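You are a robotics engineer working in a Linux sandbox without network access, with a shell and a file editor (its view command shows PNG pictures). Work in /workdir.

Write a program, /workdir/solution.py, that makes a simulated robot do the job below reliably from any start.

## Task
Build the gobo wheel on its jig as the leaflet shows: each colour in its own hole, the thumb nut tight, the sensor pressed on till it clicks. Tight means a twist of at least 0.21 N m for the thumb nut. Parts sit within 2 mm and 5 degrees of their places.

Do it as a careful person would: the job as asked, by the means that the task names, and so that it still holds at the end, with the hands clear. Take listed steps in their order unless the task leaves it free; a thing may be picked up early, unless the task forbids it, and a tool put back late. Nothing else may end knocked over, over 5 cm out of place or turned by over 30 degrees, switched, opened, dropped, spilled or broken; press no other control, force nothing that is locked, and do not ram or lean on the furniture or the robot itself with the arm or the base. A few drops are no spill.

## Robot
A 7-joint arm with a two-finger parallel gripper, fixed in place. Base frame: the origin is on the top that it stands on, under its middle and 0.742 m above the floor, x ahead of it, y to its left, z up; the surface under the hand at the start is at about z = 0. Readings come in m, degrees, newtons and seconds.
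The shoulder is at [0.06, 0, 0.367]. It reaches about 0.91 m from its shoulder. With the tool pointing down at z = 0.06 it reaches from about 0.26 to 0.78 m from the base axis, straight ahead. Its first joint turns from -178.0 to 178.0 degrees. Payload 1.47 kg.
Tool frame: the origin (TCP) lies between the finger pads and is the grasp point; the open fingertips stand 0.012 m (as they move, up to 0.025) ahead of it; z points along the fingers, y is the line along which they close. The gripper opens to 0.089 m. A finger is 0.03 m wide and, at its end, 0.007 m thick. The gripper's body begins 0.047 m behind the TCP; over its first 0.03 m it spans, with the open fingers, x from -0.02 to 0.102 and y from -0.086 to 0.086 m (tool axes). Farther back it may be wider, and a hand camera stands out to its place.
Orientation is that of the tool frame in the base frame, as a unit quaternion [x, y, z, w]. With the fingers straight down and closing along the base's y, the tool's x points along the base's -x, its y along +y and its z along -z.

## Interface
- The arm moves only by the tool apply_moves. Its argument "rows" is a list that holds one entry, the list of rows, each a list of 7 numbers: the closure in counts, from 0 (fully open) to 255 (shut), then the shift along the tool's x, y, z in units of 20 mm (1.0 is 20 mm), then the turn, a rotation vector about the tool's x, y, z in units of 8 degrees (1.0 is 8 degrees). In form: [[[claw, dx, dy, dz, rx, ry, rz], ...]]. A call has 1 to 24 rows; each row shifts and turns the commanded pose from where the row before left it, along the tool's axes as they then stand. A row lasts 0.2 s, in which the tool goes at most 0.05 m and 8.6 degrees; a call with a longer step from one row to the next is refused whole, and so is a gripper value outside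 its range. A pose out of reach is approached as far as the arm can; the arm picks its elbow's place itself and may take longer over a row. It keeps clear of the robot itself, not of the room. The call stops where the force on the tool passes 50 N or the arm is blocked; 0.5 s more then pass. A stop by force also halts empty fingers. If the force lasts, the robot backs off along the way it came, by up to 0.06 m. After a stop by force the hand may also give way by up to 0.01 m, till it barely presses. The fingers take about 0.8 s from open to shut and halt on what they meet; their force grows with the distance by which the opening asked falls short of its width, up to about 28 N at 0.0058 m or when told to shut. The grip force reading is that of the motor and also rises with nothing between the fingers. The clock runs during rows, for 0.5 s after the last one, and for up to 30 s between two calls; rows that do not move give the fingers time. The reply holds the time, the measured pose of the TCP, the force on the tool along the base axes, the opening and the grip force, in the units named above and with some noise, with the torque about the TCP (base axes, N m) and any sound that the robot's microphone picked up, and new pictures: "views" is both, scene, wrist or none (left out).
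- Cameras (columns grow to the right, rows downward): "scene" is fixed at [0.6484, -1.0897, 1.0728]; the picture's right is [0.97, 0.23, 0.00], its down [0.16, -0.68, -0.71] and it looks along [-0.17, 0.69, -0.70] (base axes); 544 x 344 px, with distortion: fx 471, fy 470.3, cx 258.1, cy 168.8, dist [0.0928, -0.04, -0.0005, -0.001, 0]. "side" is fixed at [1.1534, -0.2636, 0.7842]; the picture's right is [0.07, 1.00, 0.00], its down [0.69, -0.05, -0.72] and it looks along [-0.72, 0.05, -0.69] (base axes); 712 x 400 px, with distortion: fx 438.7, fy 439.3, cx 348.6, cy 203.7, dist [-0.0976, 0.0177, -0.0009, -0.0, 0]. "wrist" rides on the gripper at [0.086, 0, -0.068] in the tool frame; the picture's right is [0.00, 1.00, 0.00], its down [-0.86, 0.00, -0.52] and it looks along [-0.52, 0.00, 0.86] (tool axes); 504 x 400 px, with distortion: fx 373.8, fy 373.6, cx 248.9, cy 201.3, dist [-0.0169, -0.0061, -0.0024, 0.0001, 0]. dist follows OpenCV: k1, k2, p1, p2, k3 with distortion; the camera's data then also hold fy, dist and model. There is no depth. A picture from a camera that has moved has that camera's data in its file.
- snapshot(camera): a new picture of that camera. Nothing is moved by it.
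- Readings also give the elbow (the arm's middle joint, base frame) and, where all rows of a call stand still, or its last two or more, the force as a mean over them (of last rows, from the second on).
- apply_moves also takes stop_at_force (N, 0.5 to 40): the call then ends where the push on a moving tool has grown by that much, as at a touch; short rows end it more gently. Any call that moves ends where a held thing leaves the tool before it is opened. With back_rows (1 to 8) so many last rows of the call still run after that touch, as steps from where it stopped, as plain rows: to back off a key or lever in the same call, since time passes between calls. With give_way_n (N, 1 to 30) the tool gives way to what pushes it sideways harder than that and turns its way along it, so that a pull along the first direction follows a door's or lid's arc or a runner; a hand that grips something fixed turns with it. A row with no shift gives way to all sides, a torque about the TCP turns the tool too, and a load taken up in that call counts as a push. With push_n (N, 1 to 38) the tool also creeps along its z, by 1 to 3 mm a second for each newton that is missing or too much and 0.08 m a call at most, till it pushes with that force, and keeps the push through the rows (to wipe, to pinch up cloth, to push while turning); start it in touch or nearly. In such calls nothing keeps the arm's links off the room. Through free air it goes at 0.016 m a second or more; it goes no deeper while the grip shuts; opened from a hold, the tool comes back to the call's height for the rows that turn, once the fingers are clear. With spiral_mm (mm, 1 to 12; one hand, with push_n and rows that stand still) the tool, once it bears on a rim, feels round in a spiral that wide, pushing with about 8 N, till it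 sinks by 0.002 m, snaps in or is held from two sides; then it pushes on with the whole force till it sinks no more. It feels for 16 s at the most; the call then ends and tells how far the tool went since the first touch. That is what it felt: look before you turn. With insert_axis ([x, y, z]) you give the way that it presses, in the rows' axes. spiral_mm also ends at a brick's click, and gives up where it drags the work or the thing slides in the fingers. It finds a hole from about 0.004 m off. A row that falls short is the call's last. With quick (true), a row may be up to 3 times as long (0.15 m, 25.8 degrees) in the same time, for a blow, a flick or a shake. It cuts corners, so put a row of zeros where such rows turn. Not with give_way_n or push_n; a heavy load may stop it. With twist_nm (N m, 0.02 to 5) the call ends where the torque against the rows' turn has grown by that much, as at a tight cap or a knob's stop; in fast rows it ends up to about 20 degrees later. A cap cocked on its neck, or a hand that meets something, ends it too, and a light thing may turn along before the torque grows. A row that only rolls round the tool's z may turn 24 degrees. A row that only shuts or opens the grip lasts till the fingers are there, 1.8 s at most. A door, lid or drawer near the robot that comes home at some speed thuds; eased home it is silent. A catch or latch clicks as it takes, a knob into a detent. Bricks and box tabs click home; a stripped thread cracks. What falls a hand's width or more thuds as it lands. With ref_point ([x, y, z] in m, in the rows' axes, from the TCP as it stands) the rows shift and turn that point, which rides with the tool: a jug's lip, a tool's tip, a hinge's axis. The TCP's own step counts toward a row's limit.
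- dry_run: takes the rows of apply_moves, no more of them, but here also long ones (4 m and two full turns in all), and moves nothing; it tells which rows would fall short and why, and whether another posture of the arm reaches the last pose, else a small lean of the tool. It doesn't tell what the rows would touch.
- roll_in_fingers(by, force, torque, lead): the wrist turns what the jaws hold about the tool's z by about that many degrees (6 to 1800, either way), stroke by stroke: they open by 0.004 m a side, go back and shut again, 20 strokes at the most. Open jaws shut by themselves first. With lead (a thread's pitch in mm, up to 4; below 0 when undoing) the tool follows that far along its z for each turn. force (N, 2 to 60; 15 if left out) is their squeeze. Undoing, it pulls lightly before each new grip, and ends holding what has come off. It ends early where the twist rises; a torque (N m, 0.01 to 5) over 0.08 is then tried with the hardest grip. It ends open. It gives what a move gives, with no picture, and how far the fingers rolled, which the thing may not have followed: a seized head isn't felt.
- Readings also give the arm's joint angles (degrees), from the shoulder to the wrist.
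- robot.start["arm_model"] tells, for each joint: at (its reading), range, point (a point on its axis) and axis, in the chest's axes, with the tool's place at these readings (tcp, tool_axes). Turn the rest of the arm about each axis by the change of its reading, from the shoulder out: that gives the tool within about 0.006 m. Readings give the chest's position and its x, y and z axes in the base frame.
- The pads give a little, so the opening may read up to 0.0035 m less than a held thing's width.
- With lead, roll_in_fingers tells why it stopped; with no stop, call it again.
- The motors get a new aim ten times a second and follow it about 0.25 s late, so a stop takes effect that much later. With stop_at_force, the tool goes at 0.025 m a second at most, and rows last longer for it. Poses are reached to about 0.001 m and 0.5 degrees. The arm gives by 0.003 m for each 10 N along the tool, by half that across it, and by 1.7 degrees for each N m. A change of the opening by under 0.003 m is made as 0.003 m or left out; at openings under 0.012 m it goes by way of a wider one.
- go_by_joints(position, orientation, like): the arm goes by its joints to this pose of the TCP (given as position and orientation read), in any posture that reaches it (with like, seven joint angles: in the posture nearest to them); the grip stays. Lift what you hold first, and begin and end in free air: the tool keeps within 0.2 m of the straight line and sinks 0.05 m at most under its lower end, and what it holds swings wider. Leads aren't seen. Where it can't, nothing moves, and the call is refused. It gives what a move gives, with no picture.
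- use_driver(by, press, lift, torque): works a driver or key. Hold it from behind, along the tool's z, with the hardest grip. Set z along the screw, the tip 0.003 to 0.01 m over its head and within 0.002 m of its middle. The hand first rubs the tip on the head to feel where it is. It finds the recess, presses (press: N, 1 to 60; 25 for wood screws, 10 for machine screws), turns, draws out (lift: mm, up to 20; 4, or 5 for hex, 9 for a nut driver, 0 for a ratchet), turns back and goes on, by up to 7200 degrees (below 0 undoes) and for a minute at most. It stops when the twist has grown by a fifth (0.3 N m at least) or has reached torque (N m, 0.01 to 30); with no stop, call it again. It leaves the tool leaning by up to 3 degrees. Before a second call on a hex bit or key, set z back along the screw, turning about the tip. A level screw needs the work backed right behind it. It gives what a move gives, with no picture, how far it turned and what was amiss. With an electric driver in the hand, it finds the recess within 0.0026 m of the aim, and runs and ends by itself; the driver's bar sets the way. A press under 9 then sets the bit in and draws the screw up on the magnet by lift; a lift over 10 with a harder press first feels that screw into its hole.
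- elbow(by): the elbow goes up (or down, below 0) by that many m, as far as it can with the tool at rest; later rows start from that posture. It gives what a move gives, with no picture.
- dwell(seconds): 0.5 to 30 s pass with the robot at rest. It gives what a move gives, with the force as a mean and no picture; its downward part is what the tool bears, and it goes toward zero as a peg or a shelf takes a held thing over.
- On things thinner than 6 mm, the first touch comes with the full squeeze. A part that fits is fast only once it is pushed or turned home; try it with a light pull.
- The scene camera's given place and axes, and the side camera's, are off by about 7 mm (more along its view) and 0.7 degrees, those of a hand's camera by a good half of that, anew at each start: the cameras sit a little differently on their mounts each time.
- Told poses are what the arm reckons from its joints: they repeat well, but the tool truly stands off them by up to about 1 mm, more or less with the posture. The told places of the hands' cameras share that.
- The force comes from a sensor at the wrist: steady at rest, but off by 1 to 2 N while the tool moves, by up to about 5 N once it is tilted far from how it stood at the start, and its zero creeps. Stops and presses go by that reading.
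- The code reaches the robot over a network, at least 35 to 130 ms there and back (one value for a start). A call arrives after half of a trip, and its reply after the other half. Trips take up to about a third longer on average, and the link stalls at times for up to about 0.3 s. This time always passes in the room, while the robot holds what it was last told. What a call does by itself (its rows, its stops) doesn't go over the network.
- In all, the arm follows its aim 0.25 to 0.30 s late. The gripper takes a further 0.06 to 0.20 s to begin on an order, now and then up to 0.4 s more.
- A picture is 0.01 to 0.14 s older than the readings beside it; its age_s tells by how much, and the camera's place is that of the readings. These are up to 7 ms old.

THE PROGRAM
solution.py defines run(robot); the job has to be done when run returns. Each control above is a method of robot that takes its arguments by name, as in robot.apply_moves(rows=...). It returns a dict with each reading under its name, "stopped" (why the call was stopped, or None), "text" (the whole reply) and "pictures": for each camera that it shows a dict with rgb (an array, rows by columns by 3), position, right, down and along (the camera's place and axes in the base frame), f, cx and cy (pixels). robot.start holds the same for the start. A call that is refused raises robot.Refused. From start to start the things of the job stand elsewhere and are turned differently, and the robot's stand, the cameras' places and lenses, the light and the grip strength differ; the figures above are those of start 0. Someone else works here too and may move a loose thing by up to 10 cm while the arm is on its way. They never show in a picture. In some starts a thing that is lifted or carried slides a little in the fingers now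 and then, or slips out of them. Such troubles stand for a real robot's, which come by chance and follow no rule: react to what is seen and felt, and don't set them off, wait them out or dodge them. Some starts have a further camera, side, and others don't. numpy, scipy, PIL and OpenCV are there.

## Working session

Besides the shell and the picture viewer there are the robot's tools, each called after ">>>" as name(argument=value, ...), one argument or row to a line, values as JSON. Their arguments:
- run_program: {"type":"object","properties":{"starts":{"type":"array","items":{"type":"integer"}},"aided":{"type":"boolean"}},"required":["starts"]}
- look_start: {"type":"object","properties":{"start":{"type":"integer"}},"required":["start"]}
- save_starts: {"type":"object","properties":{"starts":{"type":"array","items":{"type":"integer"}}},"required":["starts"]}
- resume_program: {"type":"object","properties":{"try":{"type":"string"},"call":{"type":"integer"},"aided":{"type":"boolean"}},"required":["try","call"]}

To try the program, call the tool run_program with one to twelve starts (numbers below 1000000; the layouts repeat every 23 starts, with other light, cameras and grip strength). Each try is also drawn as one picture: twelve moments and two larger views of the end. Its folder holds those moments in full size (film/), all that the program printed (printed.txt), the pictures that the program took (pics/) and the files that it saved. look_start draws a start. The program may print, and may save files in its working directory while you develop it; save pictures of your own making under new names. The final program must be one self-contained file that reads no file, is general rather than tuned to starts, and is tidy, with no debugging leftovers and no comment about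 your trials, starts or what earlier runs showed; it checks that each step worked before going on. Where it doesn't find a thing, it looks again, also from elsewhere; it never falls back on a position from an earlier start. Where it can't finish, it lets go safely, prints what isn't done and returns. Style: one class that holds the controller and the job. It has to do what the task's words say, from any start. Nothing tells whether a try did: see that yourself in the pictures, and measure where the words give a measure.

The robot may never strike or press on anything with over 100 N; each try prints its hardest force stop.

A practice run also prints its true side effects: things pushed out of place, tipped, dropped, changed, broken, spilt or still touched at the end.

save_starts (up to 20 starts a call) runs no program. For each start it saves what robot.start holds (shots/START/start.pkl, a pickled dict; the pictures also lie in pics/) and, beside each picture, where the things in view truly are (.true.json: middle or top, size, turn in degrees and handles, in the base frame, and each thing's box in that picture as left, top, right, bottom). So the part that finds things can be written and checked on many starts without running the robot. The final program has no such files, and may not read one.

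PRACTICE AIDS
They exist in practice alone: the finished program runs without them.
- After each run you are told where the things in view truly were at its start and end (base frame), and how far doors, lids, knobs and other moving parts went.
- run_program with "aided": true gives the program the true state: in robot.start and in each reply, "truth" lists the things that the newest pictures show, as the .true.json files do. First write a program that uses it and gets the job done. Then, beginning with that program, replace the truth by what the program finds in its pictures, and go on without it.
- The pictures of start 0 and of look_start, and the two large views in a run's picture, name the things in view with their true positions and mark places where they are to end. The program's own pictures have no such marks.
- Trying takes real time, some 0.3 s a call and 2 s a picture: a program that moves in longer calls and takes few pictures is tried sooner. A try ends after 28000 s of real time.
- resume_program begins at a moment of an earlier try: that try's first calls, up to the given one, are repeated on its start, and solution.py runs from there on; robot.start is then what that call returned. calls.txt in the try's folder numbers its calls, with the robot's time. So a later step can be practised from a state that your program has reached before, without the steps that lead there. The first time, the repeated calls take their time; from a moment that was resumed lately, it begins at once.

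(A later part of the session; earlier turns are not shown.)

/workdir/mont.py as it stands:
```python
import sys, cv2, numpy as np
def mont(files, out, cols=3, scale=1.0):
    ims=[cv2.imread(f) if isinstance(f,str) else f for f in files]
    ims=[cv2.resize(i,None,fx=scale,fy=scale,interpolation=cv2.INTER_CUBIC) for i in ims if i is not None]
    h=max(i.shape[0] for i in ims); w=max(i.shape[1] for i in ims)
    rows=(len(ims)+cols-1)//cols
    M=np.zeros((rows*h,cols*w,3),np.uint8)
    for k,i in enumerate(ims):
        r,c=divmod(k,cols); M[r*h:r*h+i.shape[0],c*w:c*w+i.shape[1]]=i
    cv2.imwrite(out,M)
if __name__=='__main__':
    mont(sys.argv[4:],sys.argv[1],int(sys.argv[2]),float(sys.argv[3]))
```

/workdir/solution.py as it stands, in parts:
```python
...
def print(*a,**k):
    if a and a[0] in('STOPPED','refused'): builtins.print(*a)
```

>>> run_program(
  starts=[0,1,2,3,4,5,6,7,8,9,10,11],
  aided=true,
)

```text
start 0: the program ran to its end; ended at 52 s after 30 calls; force stops 0; side effects: none; picture: runs/009_start0/film.png
truly, at the start (base frame, m): gobo carrier middle [0.268, 0.029, 0.008], turned -31.0 degrees; red gobo middle [0.485, -0.337, 0.009], turned -42.0 degrees; white gobo middle [0.421, -0.245, 0.009], turned 4.0 degrees; green gobo middle [0.706, -0.456, 0.009], turned 45.0 degrees; orange gobo middle [0.456, 0.021, 0.009], turned 86.0 degrees; purple gobo middle [0.513, -0.185, 0.009], turned 138.0 degrees; yellow gobo middle [0.528, -0.386, 0.009], turned 161.0 degrees; blue gobo middle [0.603, -0.249, 0.009], turned 101.0 degrees; pink gobo middle [0.581, -0.054, 0.009], turned 133.0 degrees; retaining disc middle [0.334, 0.28, 0.007], turned -65.0 degrees; nylon collar middle [0.462, 0.169, 0.005], turned 64.0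 degrees; thumb nut middle [0.652, -0.044, 0.007], turned 11.0 degrees; index sensor middle [0.606, -0.127, 0.011], turned 77.0 degrees; leaflet middle [0.716, 0.114, 0.133], turned -49.0 degrees
truly, at the end (base frame, m): gobo carrier middle [0.268, 0.029, 0.008], turned -31.0 degrees; red gobo middle [0.485, -0.337, 0.009], turned -42.0 degrees; white gobo middle [0.421, -0.245, 0.009], turned 4.0 degrees; green gobo middle [0.706, -0.456, 0.009], turned 45.0 degrees; orange gobo middle [0.456, 0.021, 0.009], turned 86.0 degrees; purple gobo middle [0.513, -0.185, 0.009], turned 138.0 degrees; yellow gobo middle [0.528, -0.386, 0.009], turned 161.0 degrees; blue gobo middle [0.603, -0.249, 0.009], turned 101.0 degrees; pink gobo middle [0.581, -0.054, 0.009], turned 133.0 degrees; retaining disc middle [0.334, 0.28, 0.007], turned -65.0 degrees; nylon collar middle [0.462, 0.169, 0.005], turned 64.0 degrees; thumb nut middle [0.652, -0.044, 0.007], turned 11.0 degrees; index sensor middle [0.606, -0.127, 0.011], turned 77.0 degrees

start 1: the program ran to its end; ended at 55 s after 31 calls; force stops 0; side effects: none; picture: runs/009_start1/film.png
truly, at the start (base frame, m): gobo carrier middle [0.2, 0.657, 0.008], turned -19.0 degrees; red gobo middle [0.059, 0.393, 0.009], turned -3.0 degrees; white gobo middle [0.321, 0.147, 0.009], turned -84.0 degrees; green gobo middle [0.367, 0.077, 0.009], turned 89.0 degrees; orange gobo middle [0.427, 0.429, 0.009], turned -63.0 degrees; purple gobo middle [0.463, 0.112, 0.009], turned -49.0 degrees; yellow gobo middle [0.208, 0.251, 0.009], turned -155.0 degrees; blue gobo middle [0.168, 0.468, 0.009], turned 0.0 degrees; pink gobo middle [0.408, 0.507, 0.009], turned -161.0 degrees; retaining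 disc middle [0.475, 0.241, 0.007], turned -175.0 degrees; nylon collar middle [0.317, 0.282, 0.005], turned -35.0 degrees; thumb nut middle [0.373, 0.261, 0.007], turned -90.0 degrees; index sensor middle [0.265, -0.106, 0.011], turned 151.0 degrees
truly, at the end (base frame, m): gobo carrier middle [0.2, 0.657, 0.008], turned -19.0 degrees; red gobo middle [0.059, 0.393, 0.009], turned -3.0 degrees; white gobo middle [0.321, 0.147, 0.009], turned -84.0 degrees; green gobo middle [0.367, 0.077, 0.009], turned 89.0 degrees; orange gobo middle [0.427, 0.429, 0.009], turned -63.0 degrees; purple gobo middle [0.463, 0.112, 0.009], turned -49.0 degrees; yellow gobo middle [0.208, 0.251, 0.009], turned -155.0 degrees; blue gobo middle [0.168, 0.468, 0.009], turned 0.0 degrees; pink gobo middle [0.408, 0.507, 0.009], turned -161.0 degrees; retaining disc middle [0.475, 0.241, 0.007], turned -175.0 degrees; nylon collar middle [0.317, 0.282, 0.005], turned -35.0 degrees; thumb nut middle [0.373, 0.261, 0.007], turned -90.0 degrees; index sensor middle [0.265, -0.106, 0.011], turned 151.0 degrees

start 2: the program ran to its end; ended at 52 s after 30 calls; force stops 0; side effects: none; picture: runs/009_start2/film.png
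truly, at the start (base frame, m): gobo carrier middle [0.248, 0.094, 0.008], turned -14.0 degrees; red gobo middle [0.628, -0.236, 0.009], turned -180.0 degrees; white gobo middle [0.8, -0.259, 0.009], turned 1.0 degrees; green gobo middle [0.643, -0.174, 0.009], turned -33.0 degrees; orange gobo middle [0.655, -0.376, 0.009], turned 156.0 degrees; purple gobo middle [0.78, -0.347, 0.009], turned -14.0 degrees; yellow gobo middle [0.594, -0.12, 0.009], turned 163.0 degrees; blue gobo middle [0.576, -0.052, 0.009], turned 26.0 degrees; pink gobo middle [0.424, 0.067, 0.009], turned 14.0 degrees; retaining disc middle [0.469, 0.163, 0.007], turned -47.0 degrees; nylon collar middle [0.358, 0.272, 0.005], turned 13.0 degrees; thumb nut middle [0.454, -0.227, 0.007], turned -100.0 degrees; index sensor middle [0.517, 0.059, 0.011], turned -60.0 degrees; leaflet middle [0.609, 0.301, 0.133], turned -40.0 degrees
truly, at the end (base frame, m): gobo carrier middle [0.248, 0.094, 0.008], turned -14.0 degrees; red gobo middle [0.628, -0.236, 0.009], turned -180.0 degrees; white gobo middle [0.8, -0.259, 0.009], turned 1.0 degrees; green gobo middle [0.643, -0.174, 0.009], turned -33.0 degrees; orange gobo middle [0.655, -0.376, 0.009], turned 156.0 degrees; purple gobo middle [0.78, -0.347, 0.009], turned -14.0 degrees; yellow gobo middle [0.594, -0.12, 0.009], turned 163.0 degrees; blue gobo middle [0.576, -0.052, 0.009], turned 26.0 degrees; pink gobo middle [0.424, 0.067, 0.009], turned 14.0 degrees; retaining disc middle [0.469, 0.163, 0.007], turned -47.0 degrees; nylon collar middle [0.358, 0.272, 0.005], turned 13.0 degrees; thumb nut middle [0.454, -0.227, 0.007], turned -100.0 degrees; index sensor middle [0.517, 0.059, 0.011], turned -60.0 degrees

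start 3: the program ran to its end; ended at 54 s after 29 calls; force stops 0; side effects: none; picture: runs/009_start3/film.png
truly, at the start (base frame, m): gobo carrier middle [0.503, 0.261, 0.008], turned -68.0 degrees; red gobo middle [0.372, -0.171, 0.009], turned -123.0 degrees; white gobo middle [0.345, 0.144, 0.009], turned -115.0 degrees; green gobo middle [0.174, -0.276, 0.009], turned 12.0 degrees; orange gobo middle [0.47, -0.04, 0.009], turned 37.0 degrees; purple gobo middle [0.265, 0.032, 0.009], turned -163.0 degrees; yellow gobo middle [0.008, -0.209, 0.009], turned -171.0 degrees; blue gobo middle [0.201, -0.001, 0.009], turned 68.0 degrees; pink gobo middle [0.574, -0.04, 0.009], turned 38.0 degrees; retaining disc middle [0.631, 0.029, 0.007], turned -112.0 degrees; nylon collar middle [0.76, 0.06, 0.005], turned 12.0 degrees; thumb nut middle [0.271, -0.126, 0.007], turned 170.0 degrees; index sensor middle [0.153, -0.343, 0.011], turned -121.0 degrees; leaflet middle [0.634, -0.263, 0.133], turned -131.0 degrees
truly, at the end (base frame, m): gobo carrier middle [0.503, 0.261, 0.008], turned -68.0 degrees; red gobo middle [0.372, -0.171, 0.009], turned -123.0 degrees; white gobo middle [0.345, 0.144, 0.009], turned -115.0 degrees; green gobo middle [0.174, -0.276, 0.009], turned 12.0 degrees; orange gobo middle [0.47, -0.04, 0.009], turned 37.0 degrees; purple gobo middle [0.265, 0.032, 0.009], turned -163.0 degrees; yellow gobo middle [0.008, -0.209, 0.009], turned -171.0 degrees; blue gobo middle [0.201, -0.001, 0.009], turned 68.0 degrees; pink gobo middle [0.574, -0.04, 0.009], turned 38.0 degrees; retaining disc middle [0.631, 0.029, 0.007], turned -112.0 degrees; nylon collar middle [0.76, 0.06, 0.005], turned 12.0 degrees;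 thumb nut middle [0.271, -0.126, 0.007], turned 170.0 degrees; index sensor middle [0.153, -0.343, 0.011], turned -121.0 degrees; lamp box middle [0.338, -0.651, 0.065], turned -141.0 degrees

start 4: the program ran to its end; ended at 43 s after 29 calls; force stops 0; side effects: none; picture: runs/009_start4/film.png
truly, at the start (base frame, m): gobo carrier middle [0.21, 0.251, 0.008], turned -23.0 degrees; red gobo middle [0.612, -0.07, 0.009], turned -148.0 degrees; white gobo middle [0.721, -0.375, 0.009], turned -87.0 degrees; green gobo middle [0.484, -0.18, 0.009], turned -13.0 degrees; orange gobo middle [0.375, -0.345, 0.009], turned 160.0 degrees; purple gobo middle [0.556, -0.273, 0.009], turned -137.0 degrees; yellow gobo middle [0.606, -0.232, 0.009], turned -117.0 degrees; blue gobo middle [0.55, -0.091, 0.009], turned 82.0 degrees; pink gobo middle [0.562, 0.028, 0.009], turned 44.0 degrees; retaining disc middle [0.455, 0.109, 0.007], turned -81.0 degrees; nylon collar middle [0.337, 0.142, 0.005], turned 144.0 degrees; thumb nut middle [0.687, -0.016, 0.007], turned 46.0 degrees; index sensor middle [0.664, -0.188, 0.011], turned 42.0 degrees
truly, at the end (base frame, m): gobo carrier middle [0.21, 0.251, 0.008], turned -23.0 degrees; red gobo middle [0.612, -0.07, 0.009], turned -148.0 degrees; white gobo middle [0.721, -0.375, 0.009], turned -87.0 degrees; green gobo middle [0.484, -0.18, 0.009], turned -13.0 degrees; orange gobo middle [0.375, -0.345, 0.009], turned 160.0 degrees; purple gobo middle [0.556, -0.273, 0.009], turned -137.0 degrees; yellow gobo middle [0.606, -0.232, 0.009], turned -117.0 degrees; blue gobo middle [0.55, -0.091, 0.009], turned 82.0 degrees; pink gobo middle [0.562, 0.028, 0.009], turned 44.0 degrees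; retaining disc middle [0.455, 0.109, 0.007], turned -81.0 degrees; nylon collar middle [0.337, 0.142, 0.005], turned 144.0 degrees; thumb nut middle [0.687, -0.016, 0.007], turned 46.0 degrees; index sensor middle [0.664, -0.188, 0.011], turned 42.0 degrees

start 5: the program ran to its end; ended at 48 s after 29 calls; force stops 0; side effects: none; picture: runs/009_start5/film.png
truly, at the start (base frame, m): gobo carrier middle [0.581, -0.465, 0.008], turned 166.0 degrees; red gobo middle [0.186, -0.383, 0.009], turned 72.0 degrees; white gobo middle [0.189, -0.04, 0.009], turned 5.0 degrees; green gobo middle [0.372, 0.031, 0.009], turned 25.0 degrees; orange gobo middle [0.232, -0.263, 0.009], turned 96.0 degrees; purple gobo middle [0.241, -0.14, 0.009], turned 136.0 degrees; yellow gobo middle [0.268, 0.088, 0.009], turned 34.0 degrees; blue gobo middle [0.511, -0.13, 0.009], turned -75.0 degrees; pink gobo middle [0.553, -0.224, 0.009], turned 123.0 degrees; retaining disc middle [0.458, -0.652, 0.007], turned 34.0 degrees; nylon collar middle [0.278, -0.328, 0.005], turned -14.0 degrees; thumb nut middle [0.092, -0.216, 0.007], turned -94.0 degrees; index sensor middle [0.333, -0.41, 0.011], turned 118.0 degrees; leaflet middle [0.094, -0.497, 0.133], turned 134.0 degrees
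truly, at the end (base frame, m): gobo carrier middle [0.581, -0.465, 0.008], turned 166.0 degrees; red gobo middle [0.186, -0.383, 0.009], turned 72.0 degrees; white gobo middle [0.189, -0.04, 0.009], turned 5.0 degrees; green gobo middle [0.372, 0.031, 0.009], turned 25.0 degrees; orange gobo middle [0.232, -0.263, 0.009], turned 96.0 degrees; purple gobo middle [0.241, -0.14, 0.009], turned 136.0 degrees; yellow gobo middle [0.268, 0.088, 0.009], turned 34.0 degrees; blue gobo middle [0.511, -0.13, 0.009], turned -75.0 degrees; pink gobo middle [0.553, -0.224, 0.009], turned 123.0 degrees; retaining disc middle [0.458, -0.652, 0.007], turned 34.0 degrees; nylon collar middle [0.278, -0.328, 0.005], turned -14.0 degrees; thumb nut middle [0.092, -0.216, 0.007], turned -94.0 degrees; index sensor middle [0.333, -0.41, 0.011], turned 118.0 degrees; leaflet middle [0.094, -0.497, 0.133], turned 134.0 degrees

start 6: the program ran to its end; ended at 56 s after 30 calls; force stops 0; side effects: none; picture: runs/009_start6/film.png
truly, at the start (base frame, m): gobo carrier middle [0.158, 0.252, 0.008], turned -8.0 degrees; red gobo middle [0.367, -0.267, 0.009], turned -76.0 degrees; white gobo middle [0.454, -0.112, 0.009], turned -29.0 degrees; green gobo middle [0.614, -0.306, 0.009], turned -172.0 degrees; orange gobo middle [0.297, -0.113, 0.009], turned 139.0 degrees; purple gobo middle [0.337, -0.392, 0.009], turned -158.0 degrees; yellow gobo middle [0.507, -0.185, 0.009], turned 66.0 degrees; blue gobo middle [0.593, 0.109, 0.009], turned 155.0 degrees; pink gobo middle [0.526, -0.048, 0.009], turned 142.0 degrees; retaining disc middle [0.441, 0.23, 0.007], turned -17.0 degrees; nylon collar middle [0.498, 0.01, 0.005], turned -97.0 degrees;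 thumb nut middle [0.676, -0.1, 0.007], turned -100.0 degrees; index sensor middle [0.346, 0.158, 0.011], turned 36.0 degrees; leaflet middle [0.669, 0.249, 0.133], turned -51.0 degrees
truly, at the end (base frame, m): gobo carrier middle [0.158, 0.252, 0.008], turned -8.0 degrees; red gobo middle [0.367, -0.267, 0.009], turned -76.0 degrees; white gobo middle [0.454, -0.112, 0.009], turned -29.0 degrees; green gobo middle [0.614, -0.306, 0.009], turned -172.0 degrees; orange gobo middle [0.297, -0.113, 0.009], turned 139.0 degrees; purple gobo middle [0.337, -0.392, 0.009], turned -158.0 degrees; yellow gobo middle [0.507, -0.185, 0.009], turned 66.0 degrees; blue gobo middle [0.593, 0.109, 0.009], turned 155.0 degrees; pink gobo middle [0.526, -0.048, 0.009], turned 142.0 degrees; retaining disc middle [0.441, 0.23, 0.007], turned -17.0 degrees; nylon collar middle [0.498, 0.01, 0.005], turned -97.0 degrees; thumb nut middle [0.676, -0.1, 0.007], turned -100.0 degrees; index sensor middle [0.346, 0.158, 0.011], turned 36.0 degrees

start 7: the program ran to its end; ended at 48 s after 30 calls; force stops 0; side effects: none; picture: runs/009_start7/film.png
truly, at the start (base frame, m): gobo carrier middle [0.044, 0.388, 0.008], turned 144.0 degrees; red gobo middle [0.673, 0.181, 0.009], turned -1.0 degrees; white gobo middle [0.665, 0.317, 0.009], turned 12.0 degrees; green gobo middle [0.729, 0.258, 0.009], turned -81.0 degrees; orange gobo middle [0.762, 0.102, 0.009], turned -64.0 degrees; purple gobo middle [0.832, 0.144, 0.009], turned -114.0 degrees; yellow gobo middle [0.372, 0.362, 0.009], turned 16.0 degrees; blue gobo middle [0.34, 0.073, 0.009], turned -40.0 degrees; pink gobo middle [0.513, 0.259, 0.009], turned -108.0 degrees; retaining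 disc middle [0.254, 0.358, 0.007], turned 157.0 degrees; nylon collar middle [0.293, 0.146, 0.005], turned 105.0 degrees; thumb nut middle [0.721, 0.392, 0.007], turned -48.0 degrees; index sensor middle [0.586, 0.296, 0.011], turned 24.0 degrees
truly, at the end (base frame, m): gobo carrier middle [0.044, 0.388, 0.008], turned 144.0 degrees; red gobo middle [0.673, 0.181, 0.009], turned -1.0 degrees; white gobo middle [0.665, 0.317, 0.009], turned 12.0 degrees; green gobo middle [0.729, 0.258, 0.009], turned -81.0 degrees; orange gobo middle [0.762, 0.102, 0.009], turned -64.0 degrees; purple gobo middle [0.832, 0.144, 0.009], turned -114.0 degrees; yellow gobo middle [0.372, 0.362, 0.009], turned 16.0 degrees; blue gobo middle [0.34, 0.073, 0.009], turned -40.0 degrees; pink gobo middle [0.513, 0.259, 0.009], turned -108.0 degrees; retaining disc middle [0.254, 0.358, 0.007], turned 157.0 degrees; nylon collar middle [0.293, 0.146, 0.005], turned 105.0 degrees; thumb nut middle [0.721, 0.392, 0.007], turned -48.0 degrees; index sensor middle [0.586, 0.296, 0.011], turned 24.0 degrees

start 8: the program ran to its end; ended at 48 s after 29 calls; force stops 0; side effects: none; picture: runs/009_start8/film.png
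truly, at the start (base frame, m): gobo carrier middle [0.018, 0.332, 0.008], turned 60.0 degrees; red gobo middle [0.537, 0.43, 0.009], turned -129.0 degrees; white gobo middle [0.473, 0.294, 0.009], turned 71.0 degrees; green gobo middle [0.497, 0.136, 0.009], turned 3.0 degrees; orange gobo middle [0.421, 0.198, 0.009], turned -33.0 degrees; purple gobo middle [0.543, 0.308, 0.009], turned -117.0 degrees; yellow gobo middle [0.613, -0.014, 0.009], turned 122.0 degrees; blue gobo middle [0.561, 0.194, 0.009], turned 117.0 degrees; pink gobo middle [0.369, 0.139, 0.009], turned 174.0 degrees; retaining disc middle [0.257, 0.32, 0.007], turned -4.0 degrees; nylon collar middle [0.488, 0.242, 0.005], turned 96.0 degrees; thumb nut middle [0.391, 0.051, 0.007], turned 135.0 degrees; index sensor middle [0.624, 0.122, 0.011], turned 164.0 degrees
truly, at the end (base frame, m): gobo carrier middle [0.018, 0.332, 0.008], turned 60.0 degrees; red gobo middle [0.537, 0.43, 0.009], turned -129.0 degrees; white gobo middle [0.473, 0.294, 0.009], turned 71.0 degrees; green gobo middle [0.497, 0.136, 0.009], turned 3.0 degrees; orange gobo middle [0.421, 0.198, 0.009], turned -33.0 degrees; purple gobo middle [0.543, 0.308, 0.009], turned -117.0 degrees; yellow gobo middle [0.613, -0.014, 0.009], turned 122.0 degrees; blue gobo middle [0.561, 0.194, 0.009], turned 117.0 degrees; pink gobo middle [0.369, 0.139, 0.009], turned 174.0 degrees; retaining disc middle [0.257, 0.32, 0.007], turned -4.0 degrees; nylon collar middle [0.488, 0.242, 0.005], turned 96.0 degrees; thumb nut middle [0.391, 0.051, 0.007], turned 135.0 degrees; index sensor middle [0.624, 0.122, 0.011], turned 164.0 degrees

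start 9: the program ran to its end; ended at 51 s after 30 calls; force stops 0; side effects: none; picture: runs/009_start9/film.png
truly, at the start (base frame, m): gobo carrier middle [0.653, 0.315, 0.008], turned -109.0 degrees; red gobo middle [0.295, -0.131, 0.009], turned 108.0 degrees; white gobo middle [0.159, 0.032, 0.009], turned -106.0 degrees; green gobo middle [0.374, -0.095, 0.009], turned -121.0 degrees; orange gobo middle [0.344, -0.01, 0.009], turned -15.0 degrees; purple gobo middle [0.309, 0.067, 0.009], turned 26.0 degrees; yellow gobo middle [0.37, 0.29, 0.009], turned -133.0 degrees; blue gobo middle [0.548, 0.054, 0.009], turned 153.0 degrees; pink gobo middle [0.477, -0.001, 0.009], turned -124.0 degrees; retaining disc middle [0.77, 0.147, 0.007], turned 114.0 degrees; nylon collar middle [0.555, -0.087, 0.005], turned 75.0 degrees; thumb nut middle [0.243, -0.173, 0.007], turned 104.0 degrees; index sensor middle [0.629, -0.048, 0.011], turned 47.0 degrees; leaflet middle [0.683, -0.216, 0.133], turned -144.0 degrees
truly, at the end (base frame, m): gobo carrier middle [0.653, 0.315, 0.008], turned -109.0 degrees; red gobo middle [0.295, -0.131, 0.009], turned 108.0 degrees; white gobo middle [0.159, 0.032, 0.009], turned -106.0 degrees; green gobo middle [0.374, -0.095, 0.009], turned -121.0 degrees; orange gobo middle [0.344, -0.01, 0.009], turned -15.0 degrees; purple gobo middle [0.309, 0.067, 0.009], turned 26.0 degrees; yellow gobo middle [0.37, 0.29, 0.009], turned -133.0 degrees; blue gobo middle [0.548, 0.054, 0.009], turned 153.0 degrees; pink gobo middle [0.477, -0.001, 0.009], turned -124.0 degrees; retaining disc middle [0.77, 0.147, 0.007], turned 114.0 degrees; nylon collar middle [0.555, -0.087, 0.005], turned 75.0 degrees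; thumb nut middle [0.243, -0.173, 0.007], turned 104.0 degrees; index sensor middle [0.629, -0.048, 0.011], turned 47.0 degrees; slide clicker middle [0.178, -0.708, 0.009], turned -112.0 degrees

start 10: the program ran to its end; ended at 43 s after 28 calls; force stops 0; side effects: none; picture: runs/009_start10/film.png
truly, at the start (base frame, m): gobo carrier middle [0.248, 0.094, 0.008], turned -33.0 degrees; red gobo middle [0.707, -0.219, 0.009], turned -29.0 degrees; white gobo middle [0.661, -0.254, 0.009], turned -116.0 degrees; green gobo middle [0.47, -0.355, 0.009], turned 22.0 degrees; orange gobo middle [0.599, -0.056, 0.009], turned -100.0 degrees; purple gobo middle [0.573, -0.229, 0.009], turned -152.0 degrees; yellow gobo middle [0.686, -0.154, 0.009], turned -116.0 degrees; blue gobo middle [0.719, -0.385, 0.009], turned -1.0 degrees; pink gobo middle [0.84, -0.279, 0.009], turned -159.0 degrees; retaining disc middle [0.427, 0.146, 0.007], turned 56.0 degrees; nylon collar middle [0.537, 0.018, 0.005], turned -130.0 degrees; thumb nut middle [0.583, -0.359, 0.007], turned -103.0 degrees; index sensor middle [0.537, -0.085, 0.011], turned 127.0 degrees
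truly, at the end (base frame, m): gobo carrier middle [0.248, 0.094, 0.008], turned -33.0 degrees; red gobo middle [0.707, -0.219, 0.009], turned -29.0 degrees; white gobo middle [0.661, -0.254, 0.009], turned -116.0 degrees; green gobo middle [0.47, -0.355, 0.009], turned 22.0 degrees; orange gobo middle [0.599, -0.056, 0.009], turned -100.0 degrees; purple gobo middle [0.573, -0.229, 0.009], turned -152.0 degrees; yellow gobo middle [0.686, -0.154, 0.009], turned -116.0 degrees; blue gobo middle [0.719, -0.385, 0.009], turned -1.0 degrees; pink gobo middle [0.84, -0.279, 0.009], turned -159.0 degrees; retaining disc middle [0.427, 0.146, 0.007], turned 56.0 degrees; nylon collar middle [0.537, 0.018, 0.005], turned -130.0 degrees; thumb nut middle [0.583, -0.359, 0.007], turned -103.0 degrees; index sensor middle [0.537, -0.085, 0.011], turned 127.0 degrees

start 11: the program ran to its end; ended at 54 s after 29 calls; force stops 0; side effects: none; picture: runs/009_start11/film.png
truly, at the start (base frame, m): gobo carrier middle [0.784, -0.018, 0.008], turned -146.0 degrees; red gobo middle [0.319, -0.19, 0.009], turned 55.0 degrees; white gobo middle [0.464, -0.256, 0.009], turned 106.0 degrees; green gobo middle [0.3, 0.098, 0.009], turned -149.0 degrees; orange gobo middle [0.65, -0.365, 0.009], turned 168.0 degrees; purple gobo middle [0.25, -0.29, 0.009], turned 62.0 degrees; yellow gobo middle [0.143, -0.262, 0.009], turned -70.0 degrees; blue gobo middle [0.321, -0.111, 0.009], turned -26.0 degrees; pink gobo middle [0.591, 0.044, 0.009], turned -144.0 degrees; retaining disc middle [0.746, -0.331, 0.007], turned -67.0 degrees; nylon collar middle [0.562, -0.271, 0.005], turned -139.0 degrees; thumb nut middle [0.402, -0.205, 0.007], turned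 141.0 degrees; index sensor middle [0.628, -0.256, 0.011], turned -165.0 degrees; leaflet middle [0.639, -0.518, 0.133], turned -177.0 degrees
truly, at the end (base frame, m): gobo carrier middle [0.784, -0.018, 0.008], turned -146.0 degrees; red gobo middle [0.319, -0.19, 0.009], turned 55.0 degrees; white gobo middle [0.464, -0.256, 0.009], turned 106.0 degrees; green gobo middle [0.3, 0.098, 0.009], turned -149.0 degrees; orange gobo middle [0.65, -0.365, 0.009], turned 168.0 degrees; purple gobo middle [0.25, -0.29, 0.009], turned 62.0 degrees; yellow gobo middle [0.143, -0.262, 0.009], turned -70.0 degrees; blue gobo middle [0.321, -0.111, 0.009], turned -26.0 degrees; pink gobo middle [0.591, 0.044, 0.009], turned -144.0 degrees; retaining disc middle [0.746, -0.331, 0.007], turned -67.0 degrees; nylon collar middle [0.562, -0.271, 0.005], turned -139.0 degrees; thumb nut middle [0.402, -0.205, 0.007], turned 141.0 degrees; index sensor middle [0.628, -0.256, 0.011], turned -165.0 degrees; lamp box middle [0.016, -0.56, 0.065], turned 172.0 degrees
```

```bash
cd /workdir; python3 - <<'E'
from dev import *
from mont import mont
st,out=pickle.load(open('runs/009_start5/survey.pkl','rb'))
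mont([o['pictures']['wrist']['rgb'][...,::-1].copy() for o in out],'v/a.png',4,.8)
print([o['joint angles'] for o in out][::3])
E
```

```text
[[-61.7, -15.3, -25.1, 118.8, -7.6, 65.3, 5.9], [2.2, -17.7, 37.2, 118.2, 12.9, 66.5, -9.8], [0.7, 9.3, 53.1, 106.8, -12.5, 37.0, 8.2], [-55.1, 6.0, 4.3, 106.6, -1.1, 36.5, 0.8]]
```

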